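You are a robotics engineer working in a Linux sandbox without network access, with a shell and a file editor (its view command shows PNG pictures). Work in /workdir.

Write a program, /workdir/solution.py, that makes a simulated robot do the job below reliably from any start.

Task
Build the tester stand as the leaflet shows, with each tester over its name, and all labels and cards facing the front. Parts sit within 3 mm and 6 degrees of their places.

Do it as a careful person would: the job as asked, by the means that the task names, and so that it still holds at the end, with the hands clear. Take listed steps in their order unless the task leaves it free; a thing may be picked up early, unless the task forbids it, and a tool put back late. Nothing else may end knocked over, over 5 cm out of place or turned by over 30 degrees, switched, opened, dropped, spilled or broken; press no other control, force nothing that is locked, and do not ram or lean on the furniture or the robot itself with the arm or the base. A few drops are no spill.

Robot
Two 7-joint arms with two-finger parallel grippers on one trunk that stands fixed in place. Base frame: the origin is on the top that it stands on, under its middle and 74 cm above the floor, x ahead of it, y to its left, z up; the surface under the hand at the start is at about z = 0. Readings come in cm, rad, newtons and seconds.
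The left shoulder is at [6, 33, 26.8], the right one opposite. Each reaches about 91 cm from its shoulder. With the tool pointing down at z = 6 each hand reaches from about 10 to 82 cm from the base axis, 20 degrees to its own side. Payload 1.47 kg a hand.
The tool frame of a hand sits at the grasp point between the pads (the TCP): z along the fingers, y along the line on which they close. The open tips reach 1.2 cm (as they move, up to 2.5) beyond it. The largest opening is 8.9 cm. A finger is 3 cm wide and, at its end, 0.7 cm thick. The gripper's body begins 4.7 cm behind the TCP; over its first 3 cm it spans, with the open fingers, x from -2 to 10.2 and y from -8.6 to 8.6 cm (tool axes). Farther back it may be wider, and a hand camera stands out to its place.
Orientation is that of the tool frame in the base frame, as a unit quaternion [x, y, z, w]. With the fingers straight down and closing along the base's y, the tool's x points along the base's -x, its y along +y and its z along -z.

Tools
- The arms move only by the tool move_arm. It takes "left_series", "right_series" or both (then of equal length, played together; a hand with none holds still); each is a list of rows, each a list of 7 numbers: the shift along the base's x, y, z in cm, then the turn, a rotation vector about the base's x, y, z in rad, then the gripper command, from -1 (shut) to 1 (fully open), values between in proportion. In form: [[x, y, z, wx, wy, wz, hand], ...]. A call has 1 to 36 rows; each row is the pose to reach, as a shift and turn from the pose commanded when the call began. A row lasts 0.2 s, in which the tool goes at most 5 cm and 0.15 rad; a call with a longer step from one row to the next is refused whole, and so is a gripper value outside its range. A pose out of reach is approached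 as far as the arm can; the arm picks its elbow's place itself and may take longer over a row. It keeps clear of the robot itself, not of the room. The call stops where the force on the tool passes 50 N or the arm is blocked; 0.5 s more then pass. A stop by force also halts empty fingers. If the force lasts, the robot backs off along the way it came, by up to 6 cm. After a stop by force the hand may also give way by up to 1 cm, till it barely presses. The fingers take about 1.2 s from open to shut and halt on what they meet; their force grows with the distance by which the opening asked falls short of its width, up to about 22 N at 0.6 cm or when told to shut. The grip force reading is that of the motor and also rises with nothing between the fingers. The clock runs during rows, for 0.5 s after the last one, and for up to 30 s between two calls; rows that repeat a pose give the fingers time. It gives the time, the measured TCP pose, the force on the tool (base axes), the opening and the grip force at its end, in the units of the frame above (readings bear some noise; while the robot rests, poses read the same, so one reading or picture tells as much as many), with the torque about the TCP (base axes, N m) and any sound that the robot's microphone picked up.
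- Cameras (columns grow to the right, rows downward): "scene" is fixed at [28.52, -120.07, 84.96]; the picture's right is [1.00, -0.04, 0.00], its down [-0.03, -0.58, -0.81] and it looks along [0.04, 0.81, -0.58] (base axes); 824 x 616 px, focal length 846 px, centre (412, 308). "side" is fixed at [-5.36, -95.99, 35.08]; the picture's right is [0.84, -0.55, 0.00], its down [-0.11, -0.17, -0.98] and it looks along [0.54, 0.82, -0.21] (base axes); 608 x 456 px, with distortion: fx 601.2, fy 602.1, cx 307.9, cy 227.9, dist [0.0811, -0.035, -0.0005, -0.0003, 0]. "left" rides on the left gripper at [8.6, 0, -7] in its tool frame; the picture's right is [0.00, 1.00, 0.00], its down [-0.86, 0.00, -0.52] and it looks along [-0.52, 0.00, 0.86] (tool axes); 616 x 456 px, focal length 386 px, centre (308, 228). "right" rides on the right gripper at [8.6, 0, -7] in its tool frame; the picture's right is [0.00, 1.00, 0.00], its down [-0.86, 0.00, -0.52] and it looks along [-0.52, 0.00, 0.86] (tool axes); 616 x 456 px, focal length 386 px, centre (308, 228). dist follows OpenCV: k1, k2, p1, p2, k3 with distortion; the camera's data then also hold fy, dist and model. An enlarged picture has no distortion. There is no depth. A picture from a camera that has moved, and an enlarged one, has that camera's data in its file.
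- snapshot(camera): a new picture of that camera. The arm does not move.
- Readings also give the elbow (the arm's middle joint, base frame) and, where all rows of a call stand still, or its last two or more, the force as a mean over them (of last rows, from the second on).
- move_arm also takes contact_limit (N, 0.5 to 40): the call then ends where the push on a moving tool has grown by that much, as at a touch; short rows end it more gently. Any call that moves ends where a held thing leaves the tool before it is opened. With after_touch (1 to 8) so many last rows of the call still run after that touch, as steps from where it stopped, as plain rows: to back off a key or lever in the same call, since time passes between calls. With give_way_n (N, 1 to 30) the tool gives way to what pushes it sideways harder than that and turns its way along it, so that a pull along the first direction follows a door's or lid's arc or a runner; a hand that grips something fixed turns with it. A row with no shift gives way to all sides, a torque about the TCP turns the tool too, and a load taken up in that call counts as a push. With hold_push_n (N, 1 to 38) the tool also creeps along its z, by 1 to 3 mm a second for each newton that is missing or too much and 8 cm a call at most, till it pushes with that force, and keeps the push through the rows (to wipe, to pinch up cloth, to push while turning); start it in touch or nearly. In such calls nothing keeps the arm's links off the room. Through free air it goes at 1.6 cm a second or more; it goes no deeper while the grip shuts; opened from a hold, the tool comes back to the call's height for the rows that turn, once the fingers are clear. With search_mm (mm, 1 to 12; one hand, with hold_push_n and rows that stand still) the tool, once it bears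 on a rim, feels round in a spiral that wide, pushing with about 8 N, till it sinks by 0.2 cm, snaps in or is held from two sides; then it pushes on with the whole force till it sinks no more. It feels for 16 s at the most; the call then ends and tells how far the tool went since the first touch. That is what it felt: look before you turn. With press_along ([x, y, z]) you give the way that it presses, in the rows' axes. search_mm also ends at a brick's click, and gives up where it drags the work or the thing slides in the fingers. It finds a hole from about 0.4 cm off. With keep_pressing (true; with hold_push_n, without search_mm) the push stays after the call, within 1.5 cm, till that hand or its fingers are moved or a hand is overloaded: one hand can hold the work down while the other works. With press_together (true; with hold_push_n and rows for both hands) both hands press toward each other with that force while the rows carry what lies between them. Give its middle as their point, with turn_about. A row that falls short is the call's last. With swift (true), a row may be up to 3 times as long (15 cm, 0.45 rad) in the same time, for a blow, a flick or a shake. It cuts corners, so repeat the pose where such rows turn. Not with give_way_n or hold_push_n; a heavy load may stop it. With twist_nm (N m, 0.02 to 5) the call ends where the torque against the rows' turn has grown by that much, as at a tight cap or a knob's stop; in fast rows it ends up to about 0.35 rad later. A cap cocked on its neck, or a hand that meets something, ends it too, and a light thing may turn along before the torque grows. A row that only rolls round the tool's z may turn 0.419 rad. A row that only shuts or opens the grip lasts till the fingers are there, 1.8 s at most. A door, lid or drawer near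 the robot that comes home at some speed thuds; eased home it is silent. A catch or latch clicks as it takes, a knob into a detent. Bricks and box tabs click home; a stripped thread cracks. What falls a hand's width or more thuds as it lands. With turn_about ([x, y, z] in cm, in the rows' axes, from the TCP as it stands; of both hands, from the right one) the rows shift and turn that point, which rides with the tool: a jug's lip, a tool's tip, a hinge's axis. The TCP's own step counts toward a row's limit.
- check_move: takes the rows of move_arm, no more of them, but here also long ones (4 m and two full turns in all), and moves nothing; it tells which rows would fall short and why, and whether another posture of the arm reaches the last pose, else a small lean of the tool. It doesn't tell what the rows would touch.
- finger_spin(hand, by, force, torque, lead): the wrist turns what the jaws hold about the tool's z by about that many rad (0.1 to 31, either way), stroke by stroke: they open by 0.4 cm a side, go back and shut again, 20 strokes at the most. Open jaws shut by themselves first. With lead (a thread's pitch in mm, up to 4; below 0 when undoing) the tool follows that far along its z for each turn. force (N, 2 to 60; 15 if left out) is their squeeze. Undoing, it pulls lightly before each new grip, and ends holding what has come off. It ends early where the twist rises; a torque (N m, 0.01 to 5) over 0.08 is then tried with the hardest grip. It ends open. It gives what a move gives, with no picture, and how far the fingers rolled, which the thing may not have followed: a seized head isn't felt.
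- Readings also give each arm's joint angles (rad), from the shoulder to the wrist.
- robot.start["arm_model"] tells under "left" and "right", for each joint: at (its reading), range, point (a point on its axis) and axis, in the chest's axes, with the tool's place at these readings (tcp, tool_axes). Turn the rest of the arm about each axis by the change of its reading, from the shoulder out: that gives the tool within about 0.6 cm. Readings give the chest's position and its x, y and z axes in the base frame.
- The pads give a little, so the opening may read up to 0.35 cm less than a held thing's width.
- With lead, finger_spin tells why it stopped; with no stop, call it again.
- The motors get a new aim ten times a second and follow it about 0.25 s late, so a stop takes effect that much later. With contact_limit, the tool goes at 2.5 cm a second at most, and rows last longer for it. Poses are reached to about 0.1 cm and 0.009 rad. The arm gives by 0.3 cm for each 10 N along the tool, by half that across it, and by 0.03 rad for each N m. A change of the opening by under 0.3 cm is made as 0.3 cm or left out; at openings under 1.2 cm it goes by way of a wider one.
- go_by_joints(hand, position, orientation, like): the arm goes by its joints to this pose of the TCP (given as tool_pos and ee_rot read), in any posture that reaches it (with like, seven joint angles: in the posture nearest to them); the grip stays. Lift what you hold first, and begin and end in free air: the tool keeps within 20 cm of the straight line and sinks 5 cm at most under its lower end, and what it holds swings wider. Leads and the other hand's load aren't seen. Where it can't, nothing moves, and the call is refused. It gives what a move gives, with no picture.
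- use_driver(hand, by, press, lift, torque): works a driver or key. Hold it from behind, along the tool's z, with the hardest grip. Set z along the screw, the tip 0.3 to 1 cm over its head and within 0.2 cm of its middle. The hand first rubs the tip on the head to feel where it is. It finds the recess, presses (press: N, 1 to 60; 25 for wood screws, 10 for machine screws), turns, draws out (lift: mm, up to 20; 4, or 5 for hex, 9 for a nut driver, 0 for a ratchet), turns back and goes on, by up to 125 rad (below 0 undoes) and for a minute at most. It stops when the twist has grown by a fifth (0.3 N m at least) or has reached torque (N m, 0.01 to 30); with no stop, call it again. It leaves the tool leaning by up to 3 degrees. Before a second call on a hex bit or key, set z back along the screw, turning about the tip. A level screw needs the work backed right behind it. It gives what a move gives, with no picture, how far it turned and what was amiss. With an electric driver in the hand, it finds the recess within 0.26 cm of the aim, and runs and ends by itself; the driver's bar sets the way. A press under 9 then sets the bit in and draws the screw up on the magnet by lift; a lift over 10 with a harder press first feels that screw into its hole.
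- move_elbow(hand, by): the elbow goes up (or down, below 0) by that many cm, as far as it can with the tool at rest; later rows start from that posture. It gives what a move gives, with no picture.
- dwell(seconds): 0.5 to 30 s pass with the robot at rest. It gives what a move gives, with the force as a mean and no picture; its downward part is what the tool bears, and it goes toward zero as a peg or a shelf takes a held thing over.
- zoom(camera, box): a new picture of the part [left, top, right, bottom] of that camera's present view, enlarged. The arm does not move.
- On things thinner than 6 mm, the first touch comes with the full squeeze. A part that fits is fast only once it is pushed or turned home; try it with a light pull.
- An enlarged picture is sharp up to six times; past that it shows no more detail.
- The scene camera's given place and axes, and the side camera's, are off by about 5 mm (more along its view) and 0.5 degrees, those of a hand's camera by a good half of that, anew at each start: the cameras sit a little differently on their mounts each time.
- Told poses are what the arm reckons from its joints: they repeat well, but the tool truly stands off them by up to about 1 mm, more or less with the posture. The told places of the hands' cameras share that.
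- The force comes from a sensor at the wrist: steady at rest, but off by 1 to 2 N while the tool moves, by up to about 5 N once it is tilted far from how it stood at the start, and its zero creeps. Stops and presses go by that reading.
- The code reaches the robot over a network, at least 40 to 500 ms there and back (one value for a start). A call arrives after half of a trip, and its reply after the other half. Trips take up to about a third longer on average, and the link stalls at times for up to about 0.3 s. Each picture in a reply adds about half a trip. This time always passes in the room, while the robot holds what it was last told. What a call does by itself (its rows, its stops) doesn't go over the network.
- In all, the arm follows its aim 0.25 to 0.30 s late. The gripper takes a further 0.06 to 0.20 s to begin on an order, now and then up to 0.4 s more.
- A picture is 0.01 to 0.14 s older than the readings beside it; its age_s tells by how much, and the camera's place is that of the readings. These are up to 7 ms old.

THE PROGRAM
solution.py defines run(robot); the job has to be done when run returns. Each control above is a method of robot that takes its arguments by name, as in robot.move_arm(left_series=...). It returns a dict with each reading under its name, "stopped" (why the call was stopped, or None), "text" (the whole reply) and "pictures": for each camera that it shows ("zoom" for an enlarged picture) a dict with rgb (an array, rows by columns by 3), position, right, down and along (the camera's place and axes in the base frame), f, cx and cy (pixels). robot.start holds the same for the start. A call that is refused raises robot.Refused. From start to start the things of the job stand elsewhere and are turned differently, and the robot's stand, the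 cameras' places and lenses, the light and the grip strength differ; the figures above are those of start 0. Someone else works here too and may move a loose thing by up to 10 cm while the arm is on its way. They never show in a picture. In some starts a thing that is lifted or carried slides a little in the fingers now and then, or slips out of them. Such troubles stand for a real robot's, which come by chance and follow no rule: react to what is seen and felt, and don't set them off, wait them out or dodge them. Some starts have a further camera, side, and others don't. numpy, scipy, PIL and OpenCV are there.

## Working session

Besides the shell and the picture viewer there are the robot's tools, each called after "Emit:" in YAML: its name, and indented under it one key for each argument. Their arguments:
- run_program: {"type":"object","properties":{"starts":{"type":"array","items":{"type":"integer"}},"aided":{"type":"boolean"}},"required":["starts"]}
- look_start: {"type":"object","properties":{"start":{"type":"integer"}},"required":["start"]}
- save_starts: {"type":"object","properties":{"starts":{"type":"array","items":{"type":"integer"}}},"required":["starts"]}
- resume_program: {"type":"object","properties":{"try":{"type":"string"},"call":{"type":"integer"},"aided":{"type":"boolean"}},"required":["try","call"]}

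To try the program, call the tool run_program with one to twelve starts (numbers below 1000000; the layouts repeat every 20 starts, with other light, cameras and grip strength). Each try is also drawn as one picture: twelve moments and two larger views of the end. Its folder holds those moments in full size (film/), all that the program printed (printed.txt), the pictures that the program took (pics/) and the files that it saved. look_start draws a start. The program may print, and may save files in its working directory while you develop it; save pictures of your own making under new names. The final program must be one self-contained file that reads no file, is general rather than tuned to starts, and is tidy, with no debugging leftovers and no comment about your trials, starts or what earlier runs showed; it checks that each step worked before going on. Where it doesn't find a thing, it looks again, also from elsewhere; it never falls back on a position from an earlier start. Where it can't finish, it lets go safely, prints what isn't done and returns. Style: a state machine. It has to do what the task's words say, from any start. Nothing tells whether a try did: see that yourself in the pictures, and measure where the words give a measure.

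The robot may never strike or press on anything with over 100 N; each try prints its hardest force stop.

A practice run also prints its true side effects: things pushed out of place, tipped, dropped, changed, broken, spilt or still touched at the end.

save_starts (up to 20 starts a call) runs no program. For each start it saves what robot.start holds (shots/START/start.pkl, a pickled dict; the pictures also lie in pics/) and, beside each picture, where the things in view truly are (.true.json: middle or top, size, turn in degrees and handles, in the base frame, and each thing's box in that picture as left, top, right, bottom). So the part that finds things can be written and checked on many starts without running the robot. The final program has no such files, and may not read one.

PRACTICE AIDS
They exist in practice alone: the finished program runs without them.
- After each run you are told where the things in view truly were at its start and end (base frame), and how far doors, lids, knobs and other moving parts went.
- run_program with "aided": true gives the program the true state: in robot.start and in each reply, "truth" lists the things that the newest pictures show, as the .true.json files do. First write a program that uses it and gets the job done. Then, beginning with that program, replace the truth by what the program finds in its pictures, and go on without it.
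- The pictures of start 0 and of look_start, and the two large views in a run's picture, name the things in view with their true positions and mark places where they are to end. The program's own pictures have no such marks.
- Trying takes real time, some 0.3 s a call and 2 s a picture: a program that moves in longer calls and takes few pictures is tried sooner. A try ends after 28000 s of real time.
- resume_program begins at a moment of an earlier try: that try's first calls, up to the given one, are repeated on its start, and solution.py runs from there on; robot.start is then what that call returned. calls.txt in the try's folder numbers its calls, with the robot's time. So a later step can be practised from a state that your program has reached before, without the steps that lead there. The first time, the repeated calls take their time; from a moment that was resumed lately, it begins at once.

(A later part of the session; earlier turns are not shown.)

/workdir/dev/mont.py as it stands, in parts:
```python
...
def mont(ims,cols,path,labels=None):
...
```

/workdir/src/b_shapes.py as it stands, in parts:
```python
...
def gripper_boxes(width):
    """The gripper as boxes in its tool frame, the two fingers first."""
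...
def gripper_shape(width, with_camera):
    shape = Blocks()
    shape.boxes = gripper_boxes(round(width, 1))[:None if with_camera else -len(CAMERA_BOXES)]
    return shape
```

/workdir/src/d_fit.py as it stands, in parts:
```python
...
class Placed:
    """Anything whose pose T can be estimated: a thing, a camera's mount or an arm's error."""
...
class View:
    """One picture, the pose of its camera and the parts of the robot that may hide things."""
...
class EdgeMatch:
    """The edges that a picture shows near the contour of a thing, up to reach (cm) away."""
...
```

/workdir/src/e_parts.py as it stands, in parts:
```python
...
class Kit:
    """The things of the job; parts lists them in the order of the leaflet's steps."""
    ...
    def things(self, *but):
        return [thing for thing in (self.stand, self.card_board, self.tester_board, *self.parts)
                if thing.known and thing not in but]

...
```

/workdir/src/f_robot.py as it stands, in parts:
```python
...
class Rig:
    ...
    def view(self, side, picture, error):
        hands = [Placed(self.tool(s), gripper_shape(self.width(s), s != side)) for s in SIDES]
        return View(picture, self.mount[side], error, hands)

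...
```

```bash
cd /workdir && for f in aid build dbg lib t1 t2 mont; do echo "#### $f"; cat dev/$f.py; done; ls runs shots | head -60; cat v/all.txt | head -50
```

```text
#### aid
def guesses(view,thing,kit):
    c=PX.truth.get(NAMES.get(thing.name,thing.name),[])
    if thing in kit.posts:
        c=[t for t in c if all(np.linalg.norm(p.middle()-t['centre'])>1.5 for p in kit.posts if p is not thing and p.known)]
        c=sorted(c,key=lambda t:t['centre'][1])
    for t in c:
        for yaw in ([t['yaw']] if t.get('yaw') is not None else range(0,180,15)):
            yield pose(np.array(t['centre'])+[.15,-.15,0])@spin(EZ,yaw+2)@shift(z=-thing.height/2)
def shows_print(view,part,others):
    record('label',[part],[view])
    t=true_of(part); a=np.radians(t['yaw'])
    return bool((view.camera[:2,3]-t['centre'][:2])@[np.sin(a),-np.cos(a)]>0)
#### build
"""build.py [tail.py ...]: concatenates src/ (and dev tails) into solution.py"""
import glob,sys,os
os.chdir('/workdir')
s=''.join(open(f).read() for f in sorted(glob.glob('src/*.py')))
for t in sys.argv[1:]:
    s+='\n\n'+(open('dev/'+t).read() if t.endswith('.py') else t)+'\n'
open('solution.py','w').write(s)
compile(s,'solution.py','exec')
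print(len(s.splitlines()),'lines')
#### dbg
import pickle, time, json
np.set_printoptions(precision=2,suppress=True,linewidth=170)
_LOG=open('log.txt','w')
_ARM=open('arm.txt','w')
def log(*a): print(*a,file=_LOG,flush=True)
def show(T): return '%s y%.1f t%.1f'%(np.round(T[:3,3],2),heading(T),tilt(T))
NAMES={'stand':'tester stand','night lotion':'night lotion tester','foot talc':'foot talc tester','hand lotion':'hand lotion tester','left post':'grooved post','right post':'grooved post'}
class Proxy:
    def __init__(s,r): s.r=r; s.start=r.start; s.Refused=r.Refused; s.n=0; s.truth={}; s.take(r.start); s.t=0
    def take(s,rep):
        new={}
        for t in rep.get('truth') or []: new.setdefault(t['name'],[]).append(t)
        s.truth.update(new)
    def __getattr__(s,name):
        def call(**k):
            s.n+=1; rep=getattr(s.r,name)(**k); s.take(rep); s.t=rep.get('time_s',s.t)
            for p in (rep.get('pictures') or {}).values(): p['id']='%03d_%s'%(s.n,'zoom' if name=='zoom' else k.get('camera'))
            if name=='check_move' and 'fall short' in rep['text']: log('      #%d short'%s.n,rep['text'][:150])
            if name in('move_arm','go_by_joints','move_elbow'):
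                h='left' if 'left_series' in k or k.get('hand')=='left' else 'right'
                print(s.n,name,h,rep[h+'_tool_pos'],'yaw %.0f'%hand_yaw(pose(turn=Rotation.from_quat(rep[h+'_ee_rot']).as_matrix())),'q',np.degrees(rep[h+'_joint angles']).round().astype(int),'elbow',rep[h+'_elbow'],'easy %.0f'%JOB.planner.easy_roll(h,pose(rep[h+'_tool_pos'],Rotation.from_quat(rep[h+'_ee_rot']).as_matrix())),file=_ARM,flush=True)
                if rep['stopped'] or 'contact_limit' in k or 'sound' in rep['text'] or name=='go_by_joints':
                    log('      #%d %s %s'%(s.n,name,h),rep[h+'_tool_pos'],'F',rep[h+'_contact_force'],'w',rep[h+'_grip_width'],(rep['stopped'] or '')[:75],{a:b for a,b in rep.items() if 'sound' in a} or '')
            return rep
        return call
def true_of(thing):
    c=PX.truth.get(NAMES.get(thing.name,thing.name))
    return min(c,key=lambda t:np.linalg.norm(np.array(t['centre'])-thing.middle())) if c else None
def versus(thing):
    t=true_of(thing)
    if not t: return ''
    o='err %s'%np.round(thing.middle()-t['centre'],2)
    if t.get('yaw') is not None: o+=' dyaw %.1f'%wrapped(heading(thing.T)-t['yaw'])
    return o+(' ttilt %s'%t['tilt'] if t.get('tilt') else '')
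def draw(view,things,others=()):
    im=np.ascontiguousarray((255*(view.rgb[:,:,::-1]/255.)**.8).astype('u1'))
    for t in things:
        m=EdgeMatch(view,t,.15,list(things)+list(others))
        if not len(m.local): continue
        close=(m.belief*(np.abs(m.found)<np.maximum(.05*m.scale,1)[:,None])).max(1)
        for p,c in zip(m.pixels,close): cv2.circle(im,(int(p[0]*8),int(p[1]*8)),8,(0,255,0) if c>.4 else (0,0,255),-1,cv2.LINE_AA,3)
    return im[::-1,::-1].copy()
VIEWS=[]; REC=[]
_vinit=View.__init__
def _vi(s,picture,*a,**k):
    _vinit(s,picture,*a,**k); s.id=picture.get('id'); s.truth=dict(PX.truth)
    if s.id: VIEWS.append(s)
View.__init__=_vi
def record(tag,things,views):
    kit=JOB.kit
    REC.append(dict(tag=tag,n=PX.n,things=[t.name for t in things],poses={t.name:t.T.copy() for t in kit.things()+list(things)},
        views=[dict(id=v.id,mount=v.mount.T.copy(),error=v.error.T.copy(),hands=[(h.T,h.shape.boxes[0][0][1]*2,len(h.shape.boxes)) for h in v.hands],truth=v.truth) for v in views]))
    del VIEWS[:-40]
def wrap(name,things_of):
    f=getattr(Eyes,name)
    def g(s,*a,**k):
        first=PX.n; r=None
        try:
            r=f(s,*a,**k); return r
        finally:
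            things=things_of(s,*a); views=[v for v in VIEWS if int(v.id.split('_')[0])>first]
            record(name,things,views)
            for t in things: log('    #%d %s %s %s -> %s'%(PX.n,name,t.name,a[0] if isinstance(a[0],str) else '',r if name!='strays' else ''),show(t.T),versus(t),'sup',[round(float(support([v],t,s.kit.things(t),.2 if name=='strays' else .05)),2) for v in views])
    setattr(Eyes,name,g)
wrap('track',lambda s,side,t:[t]); wrap('calibrate',lambda s,side:[s.kit.stand])
wrap('measure_load',lambda s,side,load,*a:[load.part,s.kit.stand,*s.kit.mates(load.part)]); wrap('measure_seated',lambda s,part,*a:[part,s.kit.stand])
wrap('check_load',lambda s,side,load:[load.part])
_strays=Eyes.strays
def _st(s,side,*but):
    r=_strays(s,side,*but); v=VIEWS[-1]; record('strays',[],[v])
    log('    #%d strays'%PX.n,[t.name for t in r],{t.name[:7]:round(float(support([v],t,s.kit.things(t),.2)),2) for t in s.kit.things() if support([v],t,s.kit.things(t),.2)}); return r
Eyes.strays=_st
def wrap_state(name):
    f=getattr(Job,name)
    def g(s,*a):
        log('#%d t=%.0f rt=%.0f %s %s'%(PX.n,PX.t,time.time()-T0,name.upper(),s.part.name if s.part else ''))
        try: r=f(s,*a)
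        except Trouble as e: log('  TROUBLE',e); raise
        if name=='make_plan':
            p=s.plan; g=p.grasp.tool
            log('  plan',p.side,'cost %.1f w %.1f yaw %.0f>%.0f lean %.0f'%(p.cost,p.grasp.width,hand_yaw(s.part.T@g),hand_yaw(p.goal@g),np.degrees(np.arcsin(-g[2,0]))),'final' if p.final else 'relay '+show(p.goal))
        if name=='take' and s.load: log('  width %.2f'%s.rig.width(s.side),'held-nominal',step_between(inverse(s.load.grasp.tool),s.load.held)*[1,1,1,57,57,57])
        if name=='lift': log('  weight %.1f'%(s.rig.weight(s.side)-s.tare))
        if name=='align' and s.load: log('  miss %.3f'%s.miss(),'held-nominal',step_between(inverse(s.load.grasp.tool),s.load.held)*[1,1,1,57,57,57])
        if name=='insert' and s.load: log('  left %.2f'%(s.rig.tool(s.side)[2,3]-s.goal(0)[2,3]))
        if name=='verify': log('  on stand',step_between(s.part.seat,inverse(s.kit.stand.T)@s.part.T)*[1,1,1,57,57,57])
        if name=='survey': log('  mounts',[step_between(np.eye(4),s.rig.mount[h].T)*[1,1,1,57,57,57] for h in SIDES])
        return r
    setattr(Job,name,g)
for _n,_f in list(vars(Job).items()):
    if callable(_f) and _f.__code__.co_argcount==1 and _n not in('run','miss','let_go','holds'): wrap_state(_n)
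def run(robot):
    global PX,JOB,T0
    T0=time.time(); PX=Proxy(robot); JOB=Job(PX)
    try: JOB.run()
    finally: pickle.dump(REC,open('rec.pkl','wb'))
#### lib
import glob,sys,os,pickle,time,json
exec(compile(''.join(open(f).read() for f in sorted(glob.glob('/workdir/src/*.py'))),'all','exec'))
sys.path.insert(0,'/workdir/dev')
from mont import mont
np.set_printoptions(precision=2,suppress=True,linewidth=170)
def show(T): return '%s yaw %.1f tilt %.1f'%(np.round(T[:3,3],2),heading(T),tilt(T))
class Fake:
    class Refused(Exception): pass
    def __init__(s,n): s.start=pickle.load(open(f'/workdir/shots/{n}/start.pkl','rb'))
    def check_move(s,**k): return {'text':''}
NAMES={'stand':'tester stand','night lotion':'night lotion tester','foot talc':'foot talc tester','hand lotion':'hand lotion tester'}
def truth_kit(n):
    T={}
    for f in glob.glob(f'/workdir/shots/{n}/pics/*.true.json'):
        for t in json.load(open(f))['things']: T[t['name'],tuple(t['centre'])]=t
    kit=Kit()
    posts=sorted((t for t in T.values() if t['name']=='grooved post'),key=lambda t:t['centre'][1])
    for th in (kit.stand,kit.card_board,kit.tester_board,*kit.parts):
        c=[t for t in T.values() if t['name']==NAMES.get(th.name,th.name)]
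        if th in kit.posts: c=posts[kit.posts.index(th):][:1]
        if not c or c[0].get('yaw') is None: continue
        t=c[0]; th.T=pose((*t['centre'][:2],t['foot_top_z'][0]))@spin(EZ,t['yaw']); th.known=True
    return kit
#### t1
from lib import *
rig=Rig(Fake(0))
for n in map(int,sys.argv[1:]):
    kit=truth_kit(n); pl=Planner(rig,kit); o=[]; t=time.time()
    for part in kit.parts:
        while part.known:
            p=next(pl.plans(part),None)
            if p is None: o.append(part.name+' NONE'); break
            g=p.grasp.tool; tk=part.T@g; pt=p.goal@g
            o.append('%s %s%.1f %.0f>%.0f/%.0f'%(part.name[:7],p.side[0].upper(),p.cost,hand_yaw(tk),hand_yaw(pt),np.degrees(np.arcsin(-g[2,0])))+('' if p.final else ' relay(%.0f,%.0f)'%tuple(p.goal[:2,3])))
            if p.final: break
            part.T=p.goal
        part.known=True; part.on_stand=part.seat; kit.follow_stand()
    print(n,'%.0fs'%(time.time()-t),' | '.join(o),flush=True)
#### t2
from lib import *
kit=Kit(); kit.stand.T=pose((27,0,0))@spin(EZ,-90); kit.stand.known=True
def detail(tool,w,things):
    best=(9,)
    for i,(lo,hi) in enumerate(gripper_boxes(w)):
        pts=carry(tool,box_skin(lo,hi,.35))
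        for t in things:
            for lift in (0,1.5,3,5,7.5,10):
                c=clearance(pts+EZ*lift,[t])
                if c<best[0]: best=(round(c,2),i,t.name,lift)
    return best
for part in kit.parts:
    if part.name in sys.argv[1:]:
        print(part.name)
        for g in part.grasps:
            tool=raised(kit.stand.T@part.seat,part.drop)@g.tool
            c=approach_clearance(tool,g.release_opening,kit.things(part))
            if c>float(os.environ.get('C',-.5)): print('  w',g.width,'yaw %.0f'%hand_yaw(tool),'lean %.0f'%np.degrees(np.arcsin(-tool[2,0])),'at',g.tool[:3,3],'c %.2f'%c,detail(tool,g.release_opening,kit.things(part)))
    part.known=True; part.on_stand=part.seat; kit.follow_stand()
#### mont
import pickle,sys,numpy as np,cv2
def mont(ims,cols,path,labels=None):
    h=max(i.shape[0] for i in ims); w=max(i.shape[1] for i in ims)
    rows=(len(ims)+cols-1)//cols
    o=np.zeros((rows*h,cols*w,3),'u1')
    for k,i in enumerate(ims):
        y,x=k//cols*h,k%cols*w
        o[y:y+i.shape[0],x:x+i.shape[1]]=i
        if labels: cv2.putText(o,str(labels[k]),(x+4,y+14),0,.5,(0,255,255),1)
    cv2.imwrite(path,o)
if __name__=='__main__':
    L={e['tag']:e for e in pickle.load(open(sys.argv[1]+'/log.pkl','rb'))}
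    tags=sys.argv[3:]
    mont([(255*(L[t]['pic']['rgb'][::-1,::-1,::-1]/255.)**.8).astype('u1') for t in tags],int(sys.argv[2]),'v/a.png',tags)
runs:
002_start0
003_start0
004_start0
005_start0
006_start0
007_start6
008_start0
009_start0
010_start0

shots:
0
1
10
11
12
13
14
15
16
17
18
19
2
3
4
5
6
7
8
9
--- 0
   baby t-shirt [54.1, 3.0, 3.8] None None 
   card board [31.2, 28.9, 1.9] [20.0, 17.0, 3.8] -93.0 
   foot talc tester [36.3, -19.0, 4.8] [4.3, 2.6, 8.4] -90.0 
   grooved post [30.3, 22.4, 5.8] [1.6, 1.4, 10.0] -93.0 
   grooved post [31.0, 35.4, 5.8] [1.6, 1.4, 10.0] -93.0 
   hand lotion tester [26.7, -28.3, 5.4] [3.9, 2.2, 9.6] -90.0 
   header card [37.3, 28.5, 9.3] [17.6, 0.3, 17.0] -93.0 
   linen basket [53.5, 4.0, 3.5] [30.0, 23.0, 7.0] -90.0 
   night lotion tester [36.3, -28.3, 5.9] [4.1, 2.5, 10.6] -90.0 
   plinth [25.0, -17.7, 2.2] [5.8, 4.4, 3.2] -179.0 
   price ticket [25.4, 29.2, 2.7] [7.0, 0.2, 3.8] -93.0 
   tester board [31.5, -23.5, 0.3] [18.0, 17.0, 0.6] -90.0 
   tester stand [27.4, -1.3, 1.2] [22.4, 11.2, 2.4] -88.0 
   tester stand leaflet [60.8, -35.9, 13.3] [42.0, 19.3, 26.5] -92.0 
--- 1
   baby t-shirt [49.1, -2.0, 3.8] None None 
   card board [25.9, 21.9, 1.9] [20.0, 17.0, 3.8] -86.0 
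   foot talc tester [33.3, -26.7, 4.8] [4.3, 2.6, 8.4] 39.0 
   grooved post [25.0, 28.4, 5.8] [1.6, 1.4, 10.0] -86.0 
   grooved post [25.9, 15.4, 5.8] [1.6, 1.4, 10.0] -86.0 
   hand lotion tester [22.5, -35.3, 5.4] [3.9, 2.2, 9.6] 165.0 
   header card [32.1, 22.3, 9.3] [17.6, 0.3, 17.0] -86.0 
   linen basket [48.5, -1.0, 3.5] [30.0, 23.0, 7.0] -90.0 
   night lotion tester [31.3, -33.3, 5.9] [4.1, 2.5, 10.6] -90.0 
   plinth [18.9, -27.2, 2.2] [5.8, 4.4, 3.2] 5.0 
   price ticket [20.1, 21.5, 2.7] [7.0, 0.2, 3.8] -86.0 
   tester board [26.5, -28.5, 0.3] [18.0, 17.0, 0.6] -90.0 
   tester stand [22.7, -5.2, 1.2] [22.4, 11.2, 2.4] -97.0 
   tester stand leaflet [51.7, -41.4, 13.3] [42.0, 19.3, 26.5] -92.0 
--- 2
   baby t-shirt [54.1, 7.9, 3.8] None None 
   card board [30.8, 32.7, 1.9] [20.0, 17.0, 3.8] -87.0 
   foot talc tester [32.8, -13.6, 4.8] [4.3, 2.6, 8.4] -79.0 
   grooved post [29.9, 39.1, 5.8] [1.6, 1.4, 10.0] -87.0 
   grooved post [30.6, 26.2, 5.8] [1.6, 1.4, 10.0] -87.0 
   hand lotion tester [25.1, -24.5, 5.4] [3.9, 2.2, 9.6] -79.0 
   header card [37.0, 33.0, 9.3] [17.6, 0.3, 17.0] -87.0 
   linen basket [53.5, 9.0, 3.5] [30.0, 23.0, 7.0] -90.0 
   night lotion tester [34.5, -22.8, 5.9] [4.1, 2.5, 10.6] -79.0 
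   plinth [23.9, -11.8, 2.2] [5.8, 4.4, 3.2] -4.0 
   price ticket [25.0, 32.4, 2.7] [7.0, 0.2, 3.8] -87.0 
   tester board [28.9, -18.9, 0.3] [18.0, 17.0, 0.6] -79.0 
   tester stand [33.0, 6.6, 1.2] [22.4, 11.2, 2.4] -95.0 
   tester stand leaflet [51.6, -33.2, 13.3] [42.0, 19.3, 26.5] -92.0 
--- 3
   baby t-shirt [49.1, 3.0, 3.8] None None 
   card board [25.8, 28.5, 1.9] [20.0, 17.0, 3.8] -96.0 
   foot talc tester [33.7, -15.7, 4.8] [4.3, 2.6, 8.4] 146.0 
   grooved post [24.6, 22.1, 5.8] [1.6, 1.4, 10.0] -96.0 
```

```bash
cd /workdir && cat runs/010_start0/log.txt | cut -c1-230 | head -150; ls runs/010_start0 runs/010_start0/pics | head -30
```

```text
#0 t=0 rt=0 SURVEY 
    #6 track stand left -> True [27.81 -1.23  0.3 ] y-87.5 t0.4 err [0.4  0.07 0.3 ] dyaw 0.5 sup [0.99]
    #20 calibrate stand left -> True [27.37 -1.34  0.  ] y-87.7 t0.0 err [-0.03 -0.04  0.  ] dyaw 0.3 sup [0.93, 1.0, 0.99, 0.92]
    #24 track card board left -> True [31.12 28.94 -0.1 ] y-93.2 t0.1 err [-0.07  0.05 -0.1 ] dyaw -0.2 sup [0.76]
    #26 track right post left -> True [30.27 22.47  0.71] y-93.7 t0.1 err [-0.02  0.07 -0.09] dyaw -0.7 sup [0.83]
    #28 track left post left -> True [31.02 35.48  0.68] y-93.6 t0.1 err [ 0.02  0.08 -0.12] dyaw -0.6 sup [0.83]
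    #30 track header card left -> True [37.47 28.62  0.68] y-93.2 t0.1 err [ 0.15  0.11 -0.12] dyaw -0.2 sup [1.0]
    #32 track price ticket left -> True [25.34 29.26  0.72] y-93.2 t0.2 err [-0.05  0.06 -0.08] dyaw -0.2 sup [1.0]
    #38 track stand right -> True [27.29 -1.08 -0.15] y-87.4 t0.1 err [-0.1   0.21 -0.15] dyaw 0.6 sup [0.98]
    #51 calibrate stand right -> True [27.43 -1.32  0.  ] y-87.6 t0.0 err [ 0.03 -0.02  0.  ] dyaw 0.4 sup [0.93, 0.96, 0.98, 0.86]
    #56 track tester board right -> True [ 31.56 -23.41   0.01] y-89.9 t0.0 err [0.06 0.09 0.01] dyaw 0.1 sup [0.88]
    #58 track plinth right -> True [ 25.04 -17.62   0.62] y-179.3 t0.1 err [0.05 0.08 0.02] dyaw -0.3 sup [1.0]
    #60 track night lotion right -> True [ 36.37 -28.22   0.62] y-89.6 t0.1 err [0.08 0.08 0.02] dyaw 0.4 sup [1.0]
    #62 track foot talc right -> True [ 36.33 -18.91   0.63] y-89.7 t0.2 err [0.05 0.09 0.07] dyaw 0.3 sup [0.99]
    #64 track hand lotion right -> True [ 26.74 -28.21   0.62] y-90.5 t0.2 err [0.05 0.07 0.08] dyaw -0.5 sup [0.99]
  mounts [array([ 0.  , -0.32,  0.14,  0.25, -0.12,  0.16]), array([-0.11,  0.16, -0.1 , -0.04, -0.11,  0.23])]
#64 t=86 rt=39 CHOOSE 
#64 t=86 rt=39 LOCATE right post
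    #67 track right post left -> True [30.28 22.43  0.72] y-93.5 t0.2 err [-0.01  0.03 -0.08] dyaw -0.5 sup [0.99]
#67 t=92 rt=41 MAKE_PLAN right post
  plan left cost 0.1 w 1.6 yaw -3>2 lean -0 final
#71 t=98 rt=44 APPROACH right post
    #75 strays [] {'stand': 0.98, 'card bo': 0.94, 'right p': 0.98, 'left po': 0.89, 'header ': 1.0, 'price t': 1.0}
    #76 track right post left -> True [30.27 22.41  0.74] y-93.4 t0.3 err [-0.01  0.   -0.06] dyaw -0.4 sup [0.98]
#76 t=103 rt=47 TAKE right post
      #78 move_arm left [30.32, 22.41, 9.66] F [0.4, -0.8, -0.2] w 3.4  
    #79 track right post left -> True [30.22 22.43  0.67] y-93.2 t0.2 err [-0.06  0.02 -0.13] dyaw -0.2 sup [0.95]
  width 1.59 held-nominal [-0.   -0.05 -0.02  0.27 -0.26  0.34]
#80 t=111 rt=49 LIFT right post
      #81 move_arm left [30.31, 22.45, 13.69] F [0.4, -0.4, -0.5] w 1.59  
    #82 check_load right post left -> True [30.27 22.47  4.88] y-93.1 t0.3 err [-0.   -0.04  0.08] dyaw -0.1 sup [0.95]
  weight 0.3
#82 t=113 rt=51 CARRY right post
#84 t=117 rt=53 ALIGN right post
    #96 measure_load right post left -> True [ 32.04 -10.41   4.9 ] y-89.1 t0.6 err [-0.01  0.01  0.1 ] dyaw -1.1 ttilt 1 sup [0.89, 0.97, 0.97, 0.99, 0.9, 0.91]
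    #96 measure_load stand left -> True [27.35 -1.34  0.07] y-87.6 t0.0 err [-0.05 -0.04  0.07] dyaw 0.4 sup [0.95, 0.97, 0.94, 0.93, 0.94, 0.96]
    #109 measure_load right post left -> True [ 31.89 -10.34   2.9 ] y-88.6 t0.1 err [-0.   -0.03  0.1 ] dyaw -1.6 sup [0.93, 0.98, 0.87, 0.93, 0.97, 0.98]
    #109 measure_load stand left -> True [27.35 -1.33  0.08] y-87.7 t0.0 err [-0.05 -0.03  0.08] dyaw 0.3 sup [0.91, 0.93, 0.94, 0.97, 0.91, 0.97]
  miss 0.076 held-nominal [-0.06 -0.05 -0.21  0.29 -0.37  2.02]
#112 t=153 rt=78 INSERT right post
      #113 move_arm left [31.93, -10.37, 9.25] F [0.0, -0.5, 0.5] w 1.59 stopped in row 20 (left hand): the force on the tool changed by as much as  
  left -0.01
#113 t=158 rt=80 RELEASE right post
      #115 move_arm left [31.88, -10.33, 15.9] F [0.5, -0.5, -0.1] w 2.63  
#115 t=163 rt=81 VERIFY right post
    #119 measure_seated right post  -> True [ 31.94 -10.32   0.43] y-85.8 t0.1 err [-0.04 -0.02  0.03] dyaw 0.2 sup [0.99, 0.98, 0.88, 0.97]
    #119 measure_seated stand  -> True [27.35 -1.33  0.08] y-87.7 t0.0 err [-0.05 -0.03  0.08] dyaw 0.3 sup [0.95, 1.0, 0.95, 0.96]
  on stand [-0.01 -0.01 -0.04 -0.11  0.03  1.83]
#119 t=163 rt=84 CHOOSE right post
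#119 t=163 rt=84 LOCATE left post
    #122 track left post left -> True [31.   35.45  0.67] y-93.3 t0.1 err [ 0.01  0.05 -0.13] dyaw -0.3 sup [0.78]
#122 t=169 rt=86 MAKE_PLAN left post
  plan left cost 0.6 w 1.6 yaw -3>2 lean -0 final
#125 t=174 rt=89 APPROACH left post
    #129 strays [] {'card bo': 0.92, 'left po': 0.98, 'header ': 1.0, 'price t': 1.0}
    #130 track left post left -> True [31.06 35.42  0.73] y-93.2 t0.1 err [ 0.07  0.02 -0.07] dyaw -0.2 sup [0.97]
#130 t=178 rt=92 TAKE left post
      #132 move_arm left [31.08, 35.43, 9.76] F [0.3, -0.7, 0.1] w 3.44  
    #133 track left post left -> True [31.   35.41  0.66] y-92.6 t0.2 err [ 0.02  0.01 -0.14] dyaw 0.4 sup [0.94]
  width 1.59 held-nominal [-0.02 -0.01 -0.06 -0.01 -0.01 -0.17]
#135 t=189 rt=96 LIFT left post
      #136 move_arm left [30.97, 35.42, 13.64] F [0.1, -0.9, -0.5] w 1.59  
    #137 check_load left post left -> True [30.89 35.42  4.9 ] y-92.8 t0.4 err [-0.08  0.02  0.1 ] dyaw 0.2 sup [0.91]
  weight 0.8
#137 t=191 rt=97 CARRY left post
#139 t=194 rt=99 ALIGN left post
    #152 measure_load left post left -> True [31.25  7.97  5.01] y-88.6 t0.2 err [-0.06 -0.01  0.11] dyaw -0.6 sup [0.87, 0.99, 0.95, 1.0, 0.95, 0.97]
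    #152 measure_load stand left -> True [27.35 -1.35  0.06] y-87.7 t0.1 err [-0.05 -0.05  0.06] dyaw 0.3 sup [0.98, 0.96, 0.98, 0.94, 0.94, 0.91]
    #166 measure_load left post left -> True [31.25  7.91  3.02] y-87.8 t0.1 err [-0.05  0.01  0.12] dyaw -0.8 sup [0.92, 0.98, 0.88, 0.98, 0.95, 0.95]
    #166 measure_load stand left -> True [27.38 -1.36  0.07] y-87.7 t0.1 err [-0.02 -0.06  0.07] dyaw 0.3 sup [0.98, 0.92, 0.96, 0.96, 0.95, 0.9]
  miss 0.015 held-nominal [-0.02 -0.03 -0.3   0.05 -0.09  1.11]
#167 t=231 rt=125 INSERT left post
      #168 move_arm left [31.25, 7.97, 9.21] F [0.2, -0.8, 0.6] w 1.59 stopped in row 20 (left hand): the force on the tool changed by as much as  
  left 0.04
#168 t=236 rt=127 RELEASE left post
      #170 move_arm left [31.23, 8.0, 15.95] F [-0.2, -0.8, 0.2] w 2.63  
#170 t=240 rt=129 VERIFY left post
    #174 measure_seated left post  -> True [31.21  7.99  0.45] y-86.2 t0.2 err [-0.08 -0.01  0.05] dyaw 0.8 sup [0.96, 0.96, 0.75, 0.95]
    #174 measure_seated stand  -> True [27.38 -1.36  0.07] y-87.7 t0.1 err [-0.02 -0.06  0.07] dyaw 0.3 sup [0.93, 0.94, 0.96, 0.95]
  on stand [-0.01 -0.03 -0.02 -0.06  0.01  1.5 ]
#174 t=240 rt=132 CHOOSE left post
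#174 t=240 rt=132 LOCATE header card
    #177 track header card left -> True [37.48 28.57  0.7 ] y-93.2 t0.1 err [ 0.17  0.06 -0.1 ] dyaw -0.2 sup [0.99]
    #180 track header card left -> True [37.53 28.66  0.78] y-93.2 t0.2 err [ 0.2   0.15 -0.02] dyaw -0.2 sup [0.78]
#180 t=249 rt=136 MAKE_PLAN header card
  plan left cost 0.2 w 0.3 yaw -93>-88 lean -0 final
#184 t=256 rt=138 APPROACH header card
    #189 strays [] {'stand': 0.97, 'card bo': 0.89, 'tester ': 1.0, 'right p': 0.93, 'header ': 0.72, 'price t': 0.99}
    #190 track header card left -> True [37.3  28.71  0.72] y-93.3 t0.1 err [-0.01  0.21 -0.08] dyaw -0.3 sup [0.97]
#190 t=267 rt=144 TAKE header card
      #192 move_arm left [37.29, 28.71, 16.15] F [0.0, -0.6, 0.3] w 2.11  
    #193 track header card left -> True [37.3  28.7   0.71] y-93.3 t0.1 err [ 0.01  0.21 -0.09] dyaw -0.3 sup [0.99]
  width 0.30 held-nominal [ 0.15 -0.03 -0.    0.14  0.55 -0.22]
#194 t=276 rt=148 LIFT header card
      #195 move_arm left [37.27, 28.67, 20.66] F [0.2, -0.5, -0.1] w 0.3  
    #196 check_load header card left -> True [37.12 28.72  5.37] y-93.3 t0.8 err [-0.02  0.11  0.07] dyaw -0.3 sup [1.0]
  weight 0.4
#196 t=279 rt=150 CARRY header card
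#198 t=284 rt=153 ALIGN header card
    #212 measure_load header card left -> True [31.81 -1.2  13.04] y-87.6 t0.6 err [-0.07  0.04  0.04] dyaw 0.4 ttilt 1 sup [0.76, 0.92, 0.78, 0.89, 0.75, 0.92, 1.0, 0.8, 1.0]
    #212 measure_load stand left -> True [27.32 -1.3   0.02] y-87.7 t0.2 err [-0.08  0.    0.02] dyaw 0.3 sup [0.97, 0.0, 1.0, 0.98, 0.1, 0.9, 0.91, 0.84, 1.0]
    #212 measure_load right post left -> True [ 31.94 -10.21   0.38] y-85.4 t0.5 err [-0.07  0.04 -0.02] dyaw 0.6 sup [0.79, 0.0, 0.96, 0.69, 0.0, 0.98, 0.0, 0.0, 0.0]
    #212 measure_load left post left -> True [31.14  8.05  0.43] y-87.0 t0.1 err [-0.15  0.05  0.03] dyaw -0.0 sup [0.85, 0.98, 0.0, 0.87, 0.97, 0.0, 0.0, 0.2, 0.0]
    #230 measure_load header card left -> True [31.59 -1.29 11.13] y-87.6 t0.4 err [-0.01  0.06  0.03] dyaw 0.4 ttilt 1 sup [0.86, 0.98, 0.93, 0.77, 0.85, 0.91, 1.0, 0.98, 1.0]
    #230 measure_load stand left -> True [27.33 -1.31  0.03] y-87.6 t0.1 err [-0.07 -0.02  0.03] dyaw 0.4 sup [0.96, 1.0, 0.89, 0.97, 0.0, 1.0, 0.94, 0.88, 1.0]
    #230 measure_load right post left -> True [ 31.96 -10.21   0.36] y-85.3 t0.6 err [-0.05  0.04 -0.04] dyaw 0.7 sup [0.71, 0.0, 0.98, 0.77, 0.0, 0.98, 0.0, 0.0, 0.0]
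    #230 measure_load left post left -> True [31.16  8.05  0.4 ] y-87.0 t0.1 err [-0.12  0.06  0.  ] dyaw 0.0 sup [0.84, 0.99, 0.0, 0.84, 0.98, 0.0, 0.0, 0.1, 0.0]
    #245 measure_load header card left -> True [31.56 -0.96 11.12] y-87.6 t0.5 err [-0.05  0.16 -0.08] dyaw 0.4 sup [0.77, 0.82, 0.9, 0.84, 0.89, 0.94, 1.0, 0.98, 1.0]
    #245 measure_load stand left -> True [27.31 -1.29  0.02] y-87.6 t0.1 err [-0.08  0.01  0.02] dyaw 0.4 sup [0.97, 0.0, 1.0, 0.96, 1.0, 0.89, 0.95, 0.82, 1.0]
    #245 measure_load right post left -> True [ 31.95 -10.17   0.35] y-85.2 t0.5 err [-0.06  0.08 -0.05] dyaw 0.8 sup [0.75, 0.0, 0.97, 0.73, 0.0, 0.97, 0.0, 0.0, 0.0]
    #245 measure_load left post left -> True [31.14  8.07  0.37] y-87.0 t0.2 err [-0.15  0.08 -0.03] dyaw -0.0 sup [0.83, 0.99, 0.0, 0.86, 0.99, 0.0, 0.0, 0.0, 0.0]
    #262 measure_load header card left -> True [31.45 -1.27 11.7 ] y-87.7 t0.3 err [-0.11  0.06  0.5 ] dyaw 0.3 sup [0.83, 1.0, 0.98, 0.75, 1.0, 1.0, 1.0, 0.76, 1.0]
    #262 measure_load stand left -> True [27.35 -1.31  0.02] y-87.7 t0.1 err [-0.05 -0.01  0.02] dyaw 0.3 sup [0.97, 1.0, 0.89, 0.98, 0.0, 1.0, 0.96, 0.83, 1.0]
    #262 measure_load right post left -> True [ 31.96 -10.24   0.44] y-85.3 t0.6 err [-0.06  0.01  0.04] dyaw 0.7 sup [0.74, 0.0, 0.99, 0.74, 0.0, 0.96, 0.0, 0.0, 0.0]
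    #262 measure_load left post left -> True [31.18  8.07  0.41] y-86.9 t0.1 err [-0.12  0.07  0.01] dyaw 0.1 sup [0.86, 0.99, 0.0, 0.83, 0.97, 0.0, 0.1, 0.3, 0.0]
    #279 measure_load header card left -> True [31.67 -0.97 10.65] y-87.6 t0.7 err [-0.01  0.16  0.05] dyaw 0.4 ttilt 1 sup [0.81, 0.86, 0.87, 0.83, 0.97, 0.94, 0.98, 1.0, 1.0]
    #279 measure_load stand left -> True [27.34 -1.31  0.07] y-87.7 t0.1 err [-0.06 -0.01  0.07] dyaw 0.3 sup [0.97, 0.0, 1.0, 0.96, 1.0, 0.89, 0.95, 0.8, 1.0]
    #279 measure_load right post left -> True [ 31.97 -10.21   0.41] y-85.1 t0.5 err [-0.05  0.05  0.01] dyaw 0.9 sup [0.74, 0.0, 0.98, 0.71, 0.0, 0.97, 0.0, 0.0, 0.0]
    #279 measure_load left post left -> True [31.17  8.06  0.42] y-87.0 t0.2 err [-0.12  0.08  0.02] dyaw -0.0 sup [0.85, 0.99, 0.0, 0.83, 0.99, 0.0, 0.0, 0.0, 0.0]
  TROUBLE the header card does not come to rest over its seat
#281 t=442 rt=338 RECOVER header card
    #282 check_load header card left -> True [31.53 -1.   11.35] y-87.6 t0.7 err [0.02 0.11 0.15] dyaw 0.4 sup [1.0]
    #285 track stand right -> True [27.44 -1.29 -0.02] y-87.6 t0.1 err [ 0.04  0.01 -0.02] dyaw 0.4 sup [0.96]
#285 t=446 rt=341 CARRY header card
#287 t=448 rt=342 ALIGN header card
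    #301 measure_load header card left -> True [31.58 -1.35 13.4 ] y-87.7 t0.7 err [-0.08  0.05  0.5 ] dyaw 0.3 ttilt 1 sup [0.72, 1.0, 0.97, 0.81, 1.0, 1.0, 1.0, 0.8, 1.0]
    #301 measure_load stand left -> True [27.32 -1.31 -0.01] y-87.7 t0.1 err [-0.08 -0.01 -0.01] dyaw 0.3 sup [0.98, 0.0, 1.0, 0.98, 0.1, 0.91, 0.93, 0.85, 1.0]
    #301 measure_load right post left -> True [ 31.95 -10.21   0.39] y-85.3 t0.8 err [-0.08  0.03 -0.01] dyaw 0.7 sup [0.76, 0.0, 0.97, 0.68, 0.0, 1.0, 0.0, 0.0, 0.0]
    #301 measure_load left post left -> True [31.15  8.07  0.36] y-87.0 t0.1 err [-0.14  0.07 -0.04] dyaw 0.0 sup [0.82, 0.99, 0.0, 0.92, 0.98, 0.0, 0.0, 0.2, 0.0]
    #319 measure_load header card left -> True [31.59 -1.02 11.13] y-87.7 t0.3 err [-0.15  0.06  0.53] dyaw 0.3 ttilt 1 sup [0.79, 1.0, 0.99, 0.75, 1.0, 0.99, 1.0, 1.0, 1.0]
    #319 measure_load stand left -> True [27.31 -1.32 -0.01] y-87.6 t0.0 err [-0.09 -0.02 -0.01] dyaw 0.4 sup [0.96, 1.0, 0.88, 0.96, 0.0, 1.0, 0.91, 0.72, 1.0]
    #319 measure_load right post left -> True [ 31.94 -10.21   0.39] y-85.2 t0.6 err [-0.08  0.05 -0.01] dyaw 0.8 sup [0.73, 0.0, 0.97, 0.75, 0.0, 0.96, 0.0, 0.0, 0.0]
    #319 measure_load left post left -> True [31.15  8.1   0.34] y-86.9 t0.1 err [-0.16  0.1  -0.06] dyaw 0.1 sup [0.85, 0.98, 0.0, 0.83, 0.98, 0.0, 0.0, 0.0, 0.0]
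    #336 measure_load header card left -> True [31.69 -1.08 10.57] y-87.6 t0.6 err [-0.    0.12 -0.03] dyaw 0.4 sup [0.79, 0.79, 0.88, 0.87, 0.98, 0.94, 0.99, 0.9, 1.0]
    #336 measure_load stand left -> True [27.34 -1.3   0.03] y-87.6 t0.0 err [-0.06 -0.01  0.03] dyaw 0.4 sup [0.98, 0.0, 1.0, 0.94, 1.0, 0.89, 0.94, 0.82, 1.0]
    #336 measure_load right post left -> True [ 31.99 -10.16   0.35] y-84.9 t0.6 err [-0.03  0.09 -0.05] dyaw 1.1 sup [0.73, 0.0, 0.95, 0.74, 0.0, 0.97, 0.0, 0.0, 0.0]
    #336 measure_load left post left -> True [31.17  8.08  0.35] y-87.0 t0.3 err [-0.12  0.1  -0.05] dyaw -0.0 sup [0.84, 0.98, 0.0, 0.9, 0.99, 0.0, 0.0, 0.0, 0.0]
    #354 measure_load header card left -> True [31.6  -1.06 11.12] y-87.6 t0.1 err [-0.02  0.13 -0.08] dyaw 0.4 sup [0.86, 1.0, 0.97, 0.73, 0.85, 0.87, 1.0, 0.92, 1.0]
    #354 measure_load stand left -> True [27.33 -1.3   0.03] y-87.6 t0.1 err [-0.07 -0.    0.03] dyaw 0.4 sup [0.97, 1.0, 0.88, 0.96, 0.0, 1.0, 0.96, 0.81, 1.0]
    #354 measure_load right post left -> True [ 31.97 -10.17   0.35] y-85.2 t0.6 err [-0.05  0.09 -0.05] dyaw 0.8 sup [0.73, 0.0, 0.97, 0.74, 0.0, 0.95, 0.0, 0.0, 0.0]
    #354 measure_load left post left -> True [31.15  8.08  0.36] y-86.9 t0.3 err [-0.14  0.1  -0.04] dyaw 0.1 sup [0.86, 0.99, 0.0, 0.84, 0.99, 0.0, 0.0, 0.0, 0.0]
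  miss 0.093 held-nominal [ 0.15  0.05 -0.03 -0.2   0.64 -0.14]
#357 t=573 rt=477 INSERT header card
      #358 move_arm left [31.58, -1.05, 17.96] F [1.1, -1.0, 0.2] w 0.3  
      #359 move_arm left [31.55, -1.08, 17.78] F [0.9, -1.0, 0.8] w 0.3 stopped in row 5 (left hand): the force on the tool changed by as much as w 
  left -0.08
#359 t=582 rt=482 RELEASE header card
      #361 move_arm left [31.49, -1.11, 24.9] F [0.2, -1.1, 0.2] w 1.29  
#361 t=588 rt=484 VERIFY header card
    #367 measure_seated header card  -> True [31.59 -1.15  2.41] y-87.6 t0.3 err [-0.05  0.13  0.01] dyaw 0.4 sup [0.99, 1.0, 1.0, 0.85, 1.0, 1.0]
runs/010_start0:
arm.txt
calls.txt
film
film.png
log.txt
pics
printed.txt
rec.pkl
solution.py

runs/010_start0/pics:
000_left.json
000_left.png
000_right.json
000_right.png
000_scene.json
000_scene.png
000_side.json
000_side.png
006_left.json
006_left.png
007_zoom.json
007_zoom.png
010_zoom.json
010_zoom.png
015_zoom.json
015_zoom.png
021_zoom.json
021_zoom.png
```

View /workdir/start0/pics/000_scene.png

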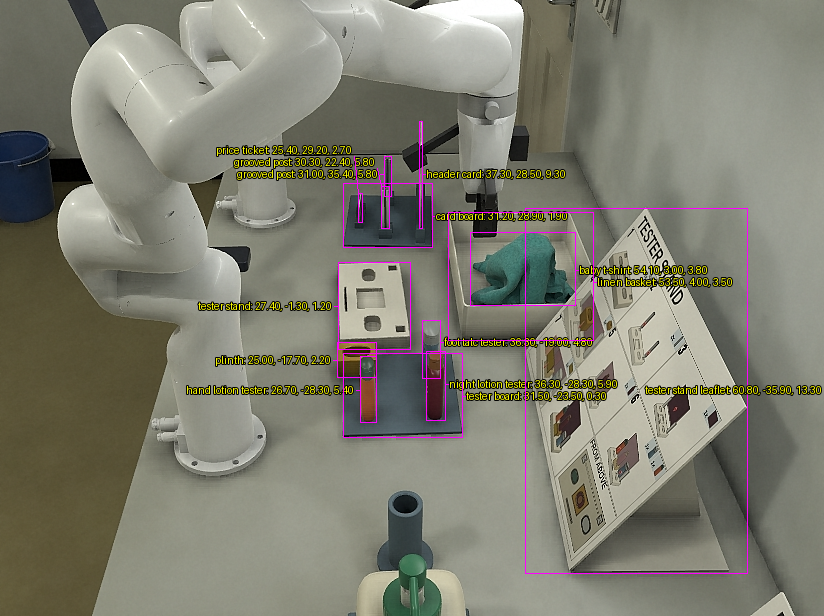

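```bash
cd /workdir && cat >> dev/lib.py <<'EOF'
def load_pic(run,id):
    j=json.load(open(f'{run}/pics/{id}.json')); j['rgb']=cv2.imread(f'{run}/pics/{id}.png')[:,:,::-1]; return j
def load_view(run,v,with_error=True):
    hands=[Placed(T,gripper_shape(w,n==len(gripper_boxes(3.0)))) for T,w,n in v['hands']]
    o=View(load_pic(run,v['id']),Placed(v['mount'].copy()),Placed(v['error'].copy()) if with_error else None,hands); o.id=v['id']; o.truth=v['truth']; return o
def rec_kit(r):
    kit=Kit()
    for t in (kit.stand,kit.card_board,kit.tester_board,*kit.parts):
        if t.name in r['poses']: t.T=r['poses'][t.name].copy(); t.known=True
    return kit
def draw(view,things,others=(),flip=True):
    im=np.ascontiguousarray((255*(view.rgb[:,:,::-1]/255.)**.8).astype('u1'))
    for t in things:
        m=EdgeMatch(view,t,.15,list(things)+list(others))
        if not len(m.local): continue
        close=(m.belief*(np.abs(m.found)<np.maximum(.05*m.scale,1)[:,None])).max(1)
        for p,c in zip(m.pixels,close): cv2.circle(im,(int(p[0]*8),int(p[1]*8)),8,(0,255,0) if c>.4 else (0,0,255),-1,cv2.LINE_AA,3)
    return im[::-1,::-1].copy() if flip else im
EOF
cat > dev/r1.py <<'EOF'
from lib import *
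run=sys.argv[1]; R=pickle.load(open(run+'/rec.pkl','rb'))
ims=[];lab=[]
for n in map(int,sys.argv[3:]):
  for r in R:
    if r['n']==n:
        kit=rec_kit(r); th=[t for t in kit.things() if t.name in r['things']] or kit.things()
        for v in r['views']:
            w=load_view(run,v); ims.append(draw(w,th,kit.things())); lab.append(v['id'])
        break
mont(ims,int(sys.argv[2]),'v/a.png',lab)
EOF
cat runs/010_start0/pics/007_zoom.json; python3 dev/r1.py runs/010_start0 3 262
```

```text
{"position": [7.83, -0.08, 40.34], "right": [-0.0003, 1.0, 0.0008], "down": [0.8559, -0.0002, 0.5172], "along": [0.5172, 0.0009, -0.8559], "f": 942.9, "cx": 352.0, "cy": 311.1, "age_s": 0.039}Traceback (most recent call last):
  File "/workdir/dev/r1.py", line 9, in <module>
    w=load_view(run,v); ims.append(draw(w,th,kit.things())); lab.append(v['id'])
  File "/workdir/dev/lib.py", line 28, in load_view
    o=View(load_pic(run,v['id']),Placed(v['mount'].copy()),Placed(v['error'].copy()) if with_error else None,hands); o.id=v['id']; o.truth=v['truth']; return o
           ~~~~~~~~^^^^^^^^^^^^^
  File "/workdir/dev/lib.py", line 25, in load_pic
    j=json.load(open(f'{run}/pics/{id}.json')); j['rgb']=cv2.imread(f'{run}/pics/{id}.png')[:,:,::-1]; return j
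                ~~~~^^^^^^^^^^^^^^^^^^^^^^^^^
FileNotFoundError: [Errno 2] No such file or directory: 'runs/010_start0/pics/251_zoom.json'
```

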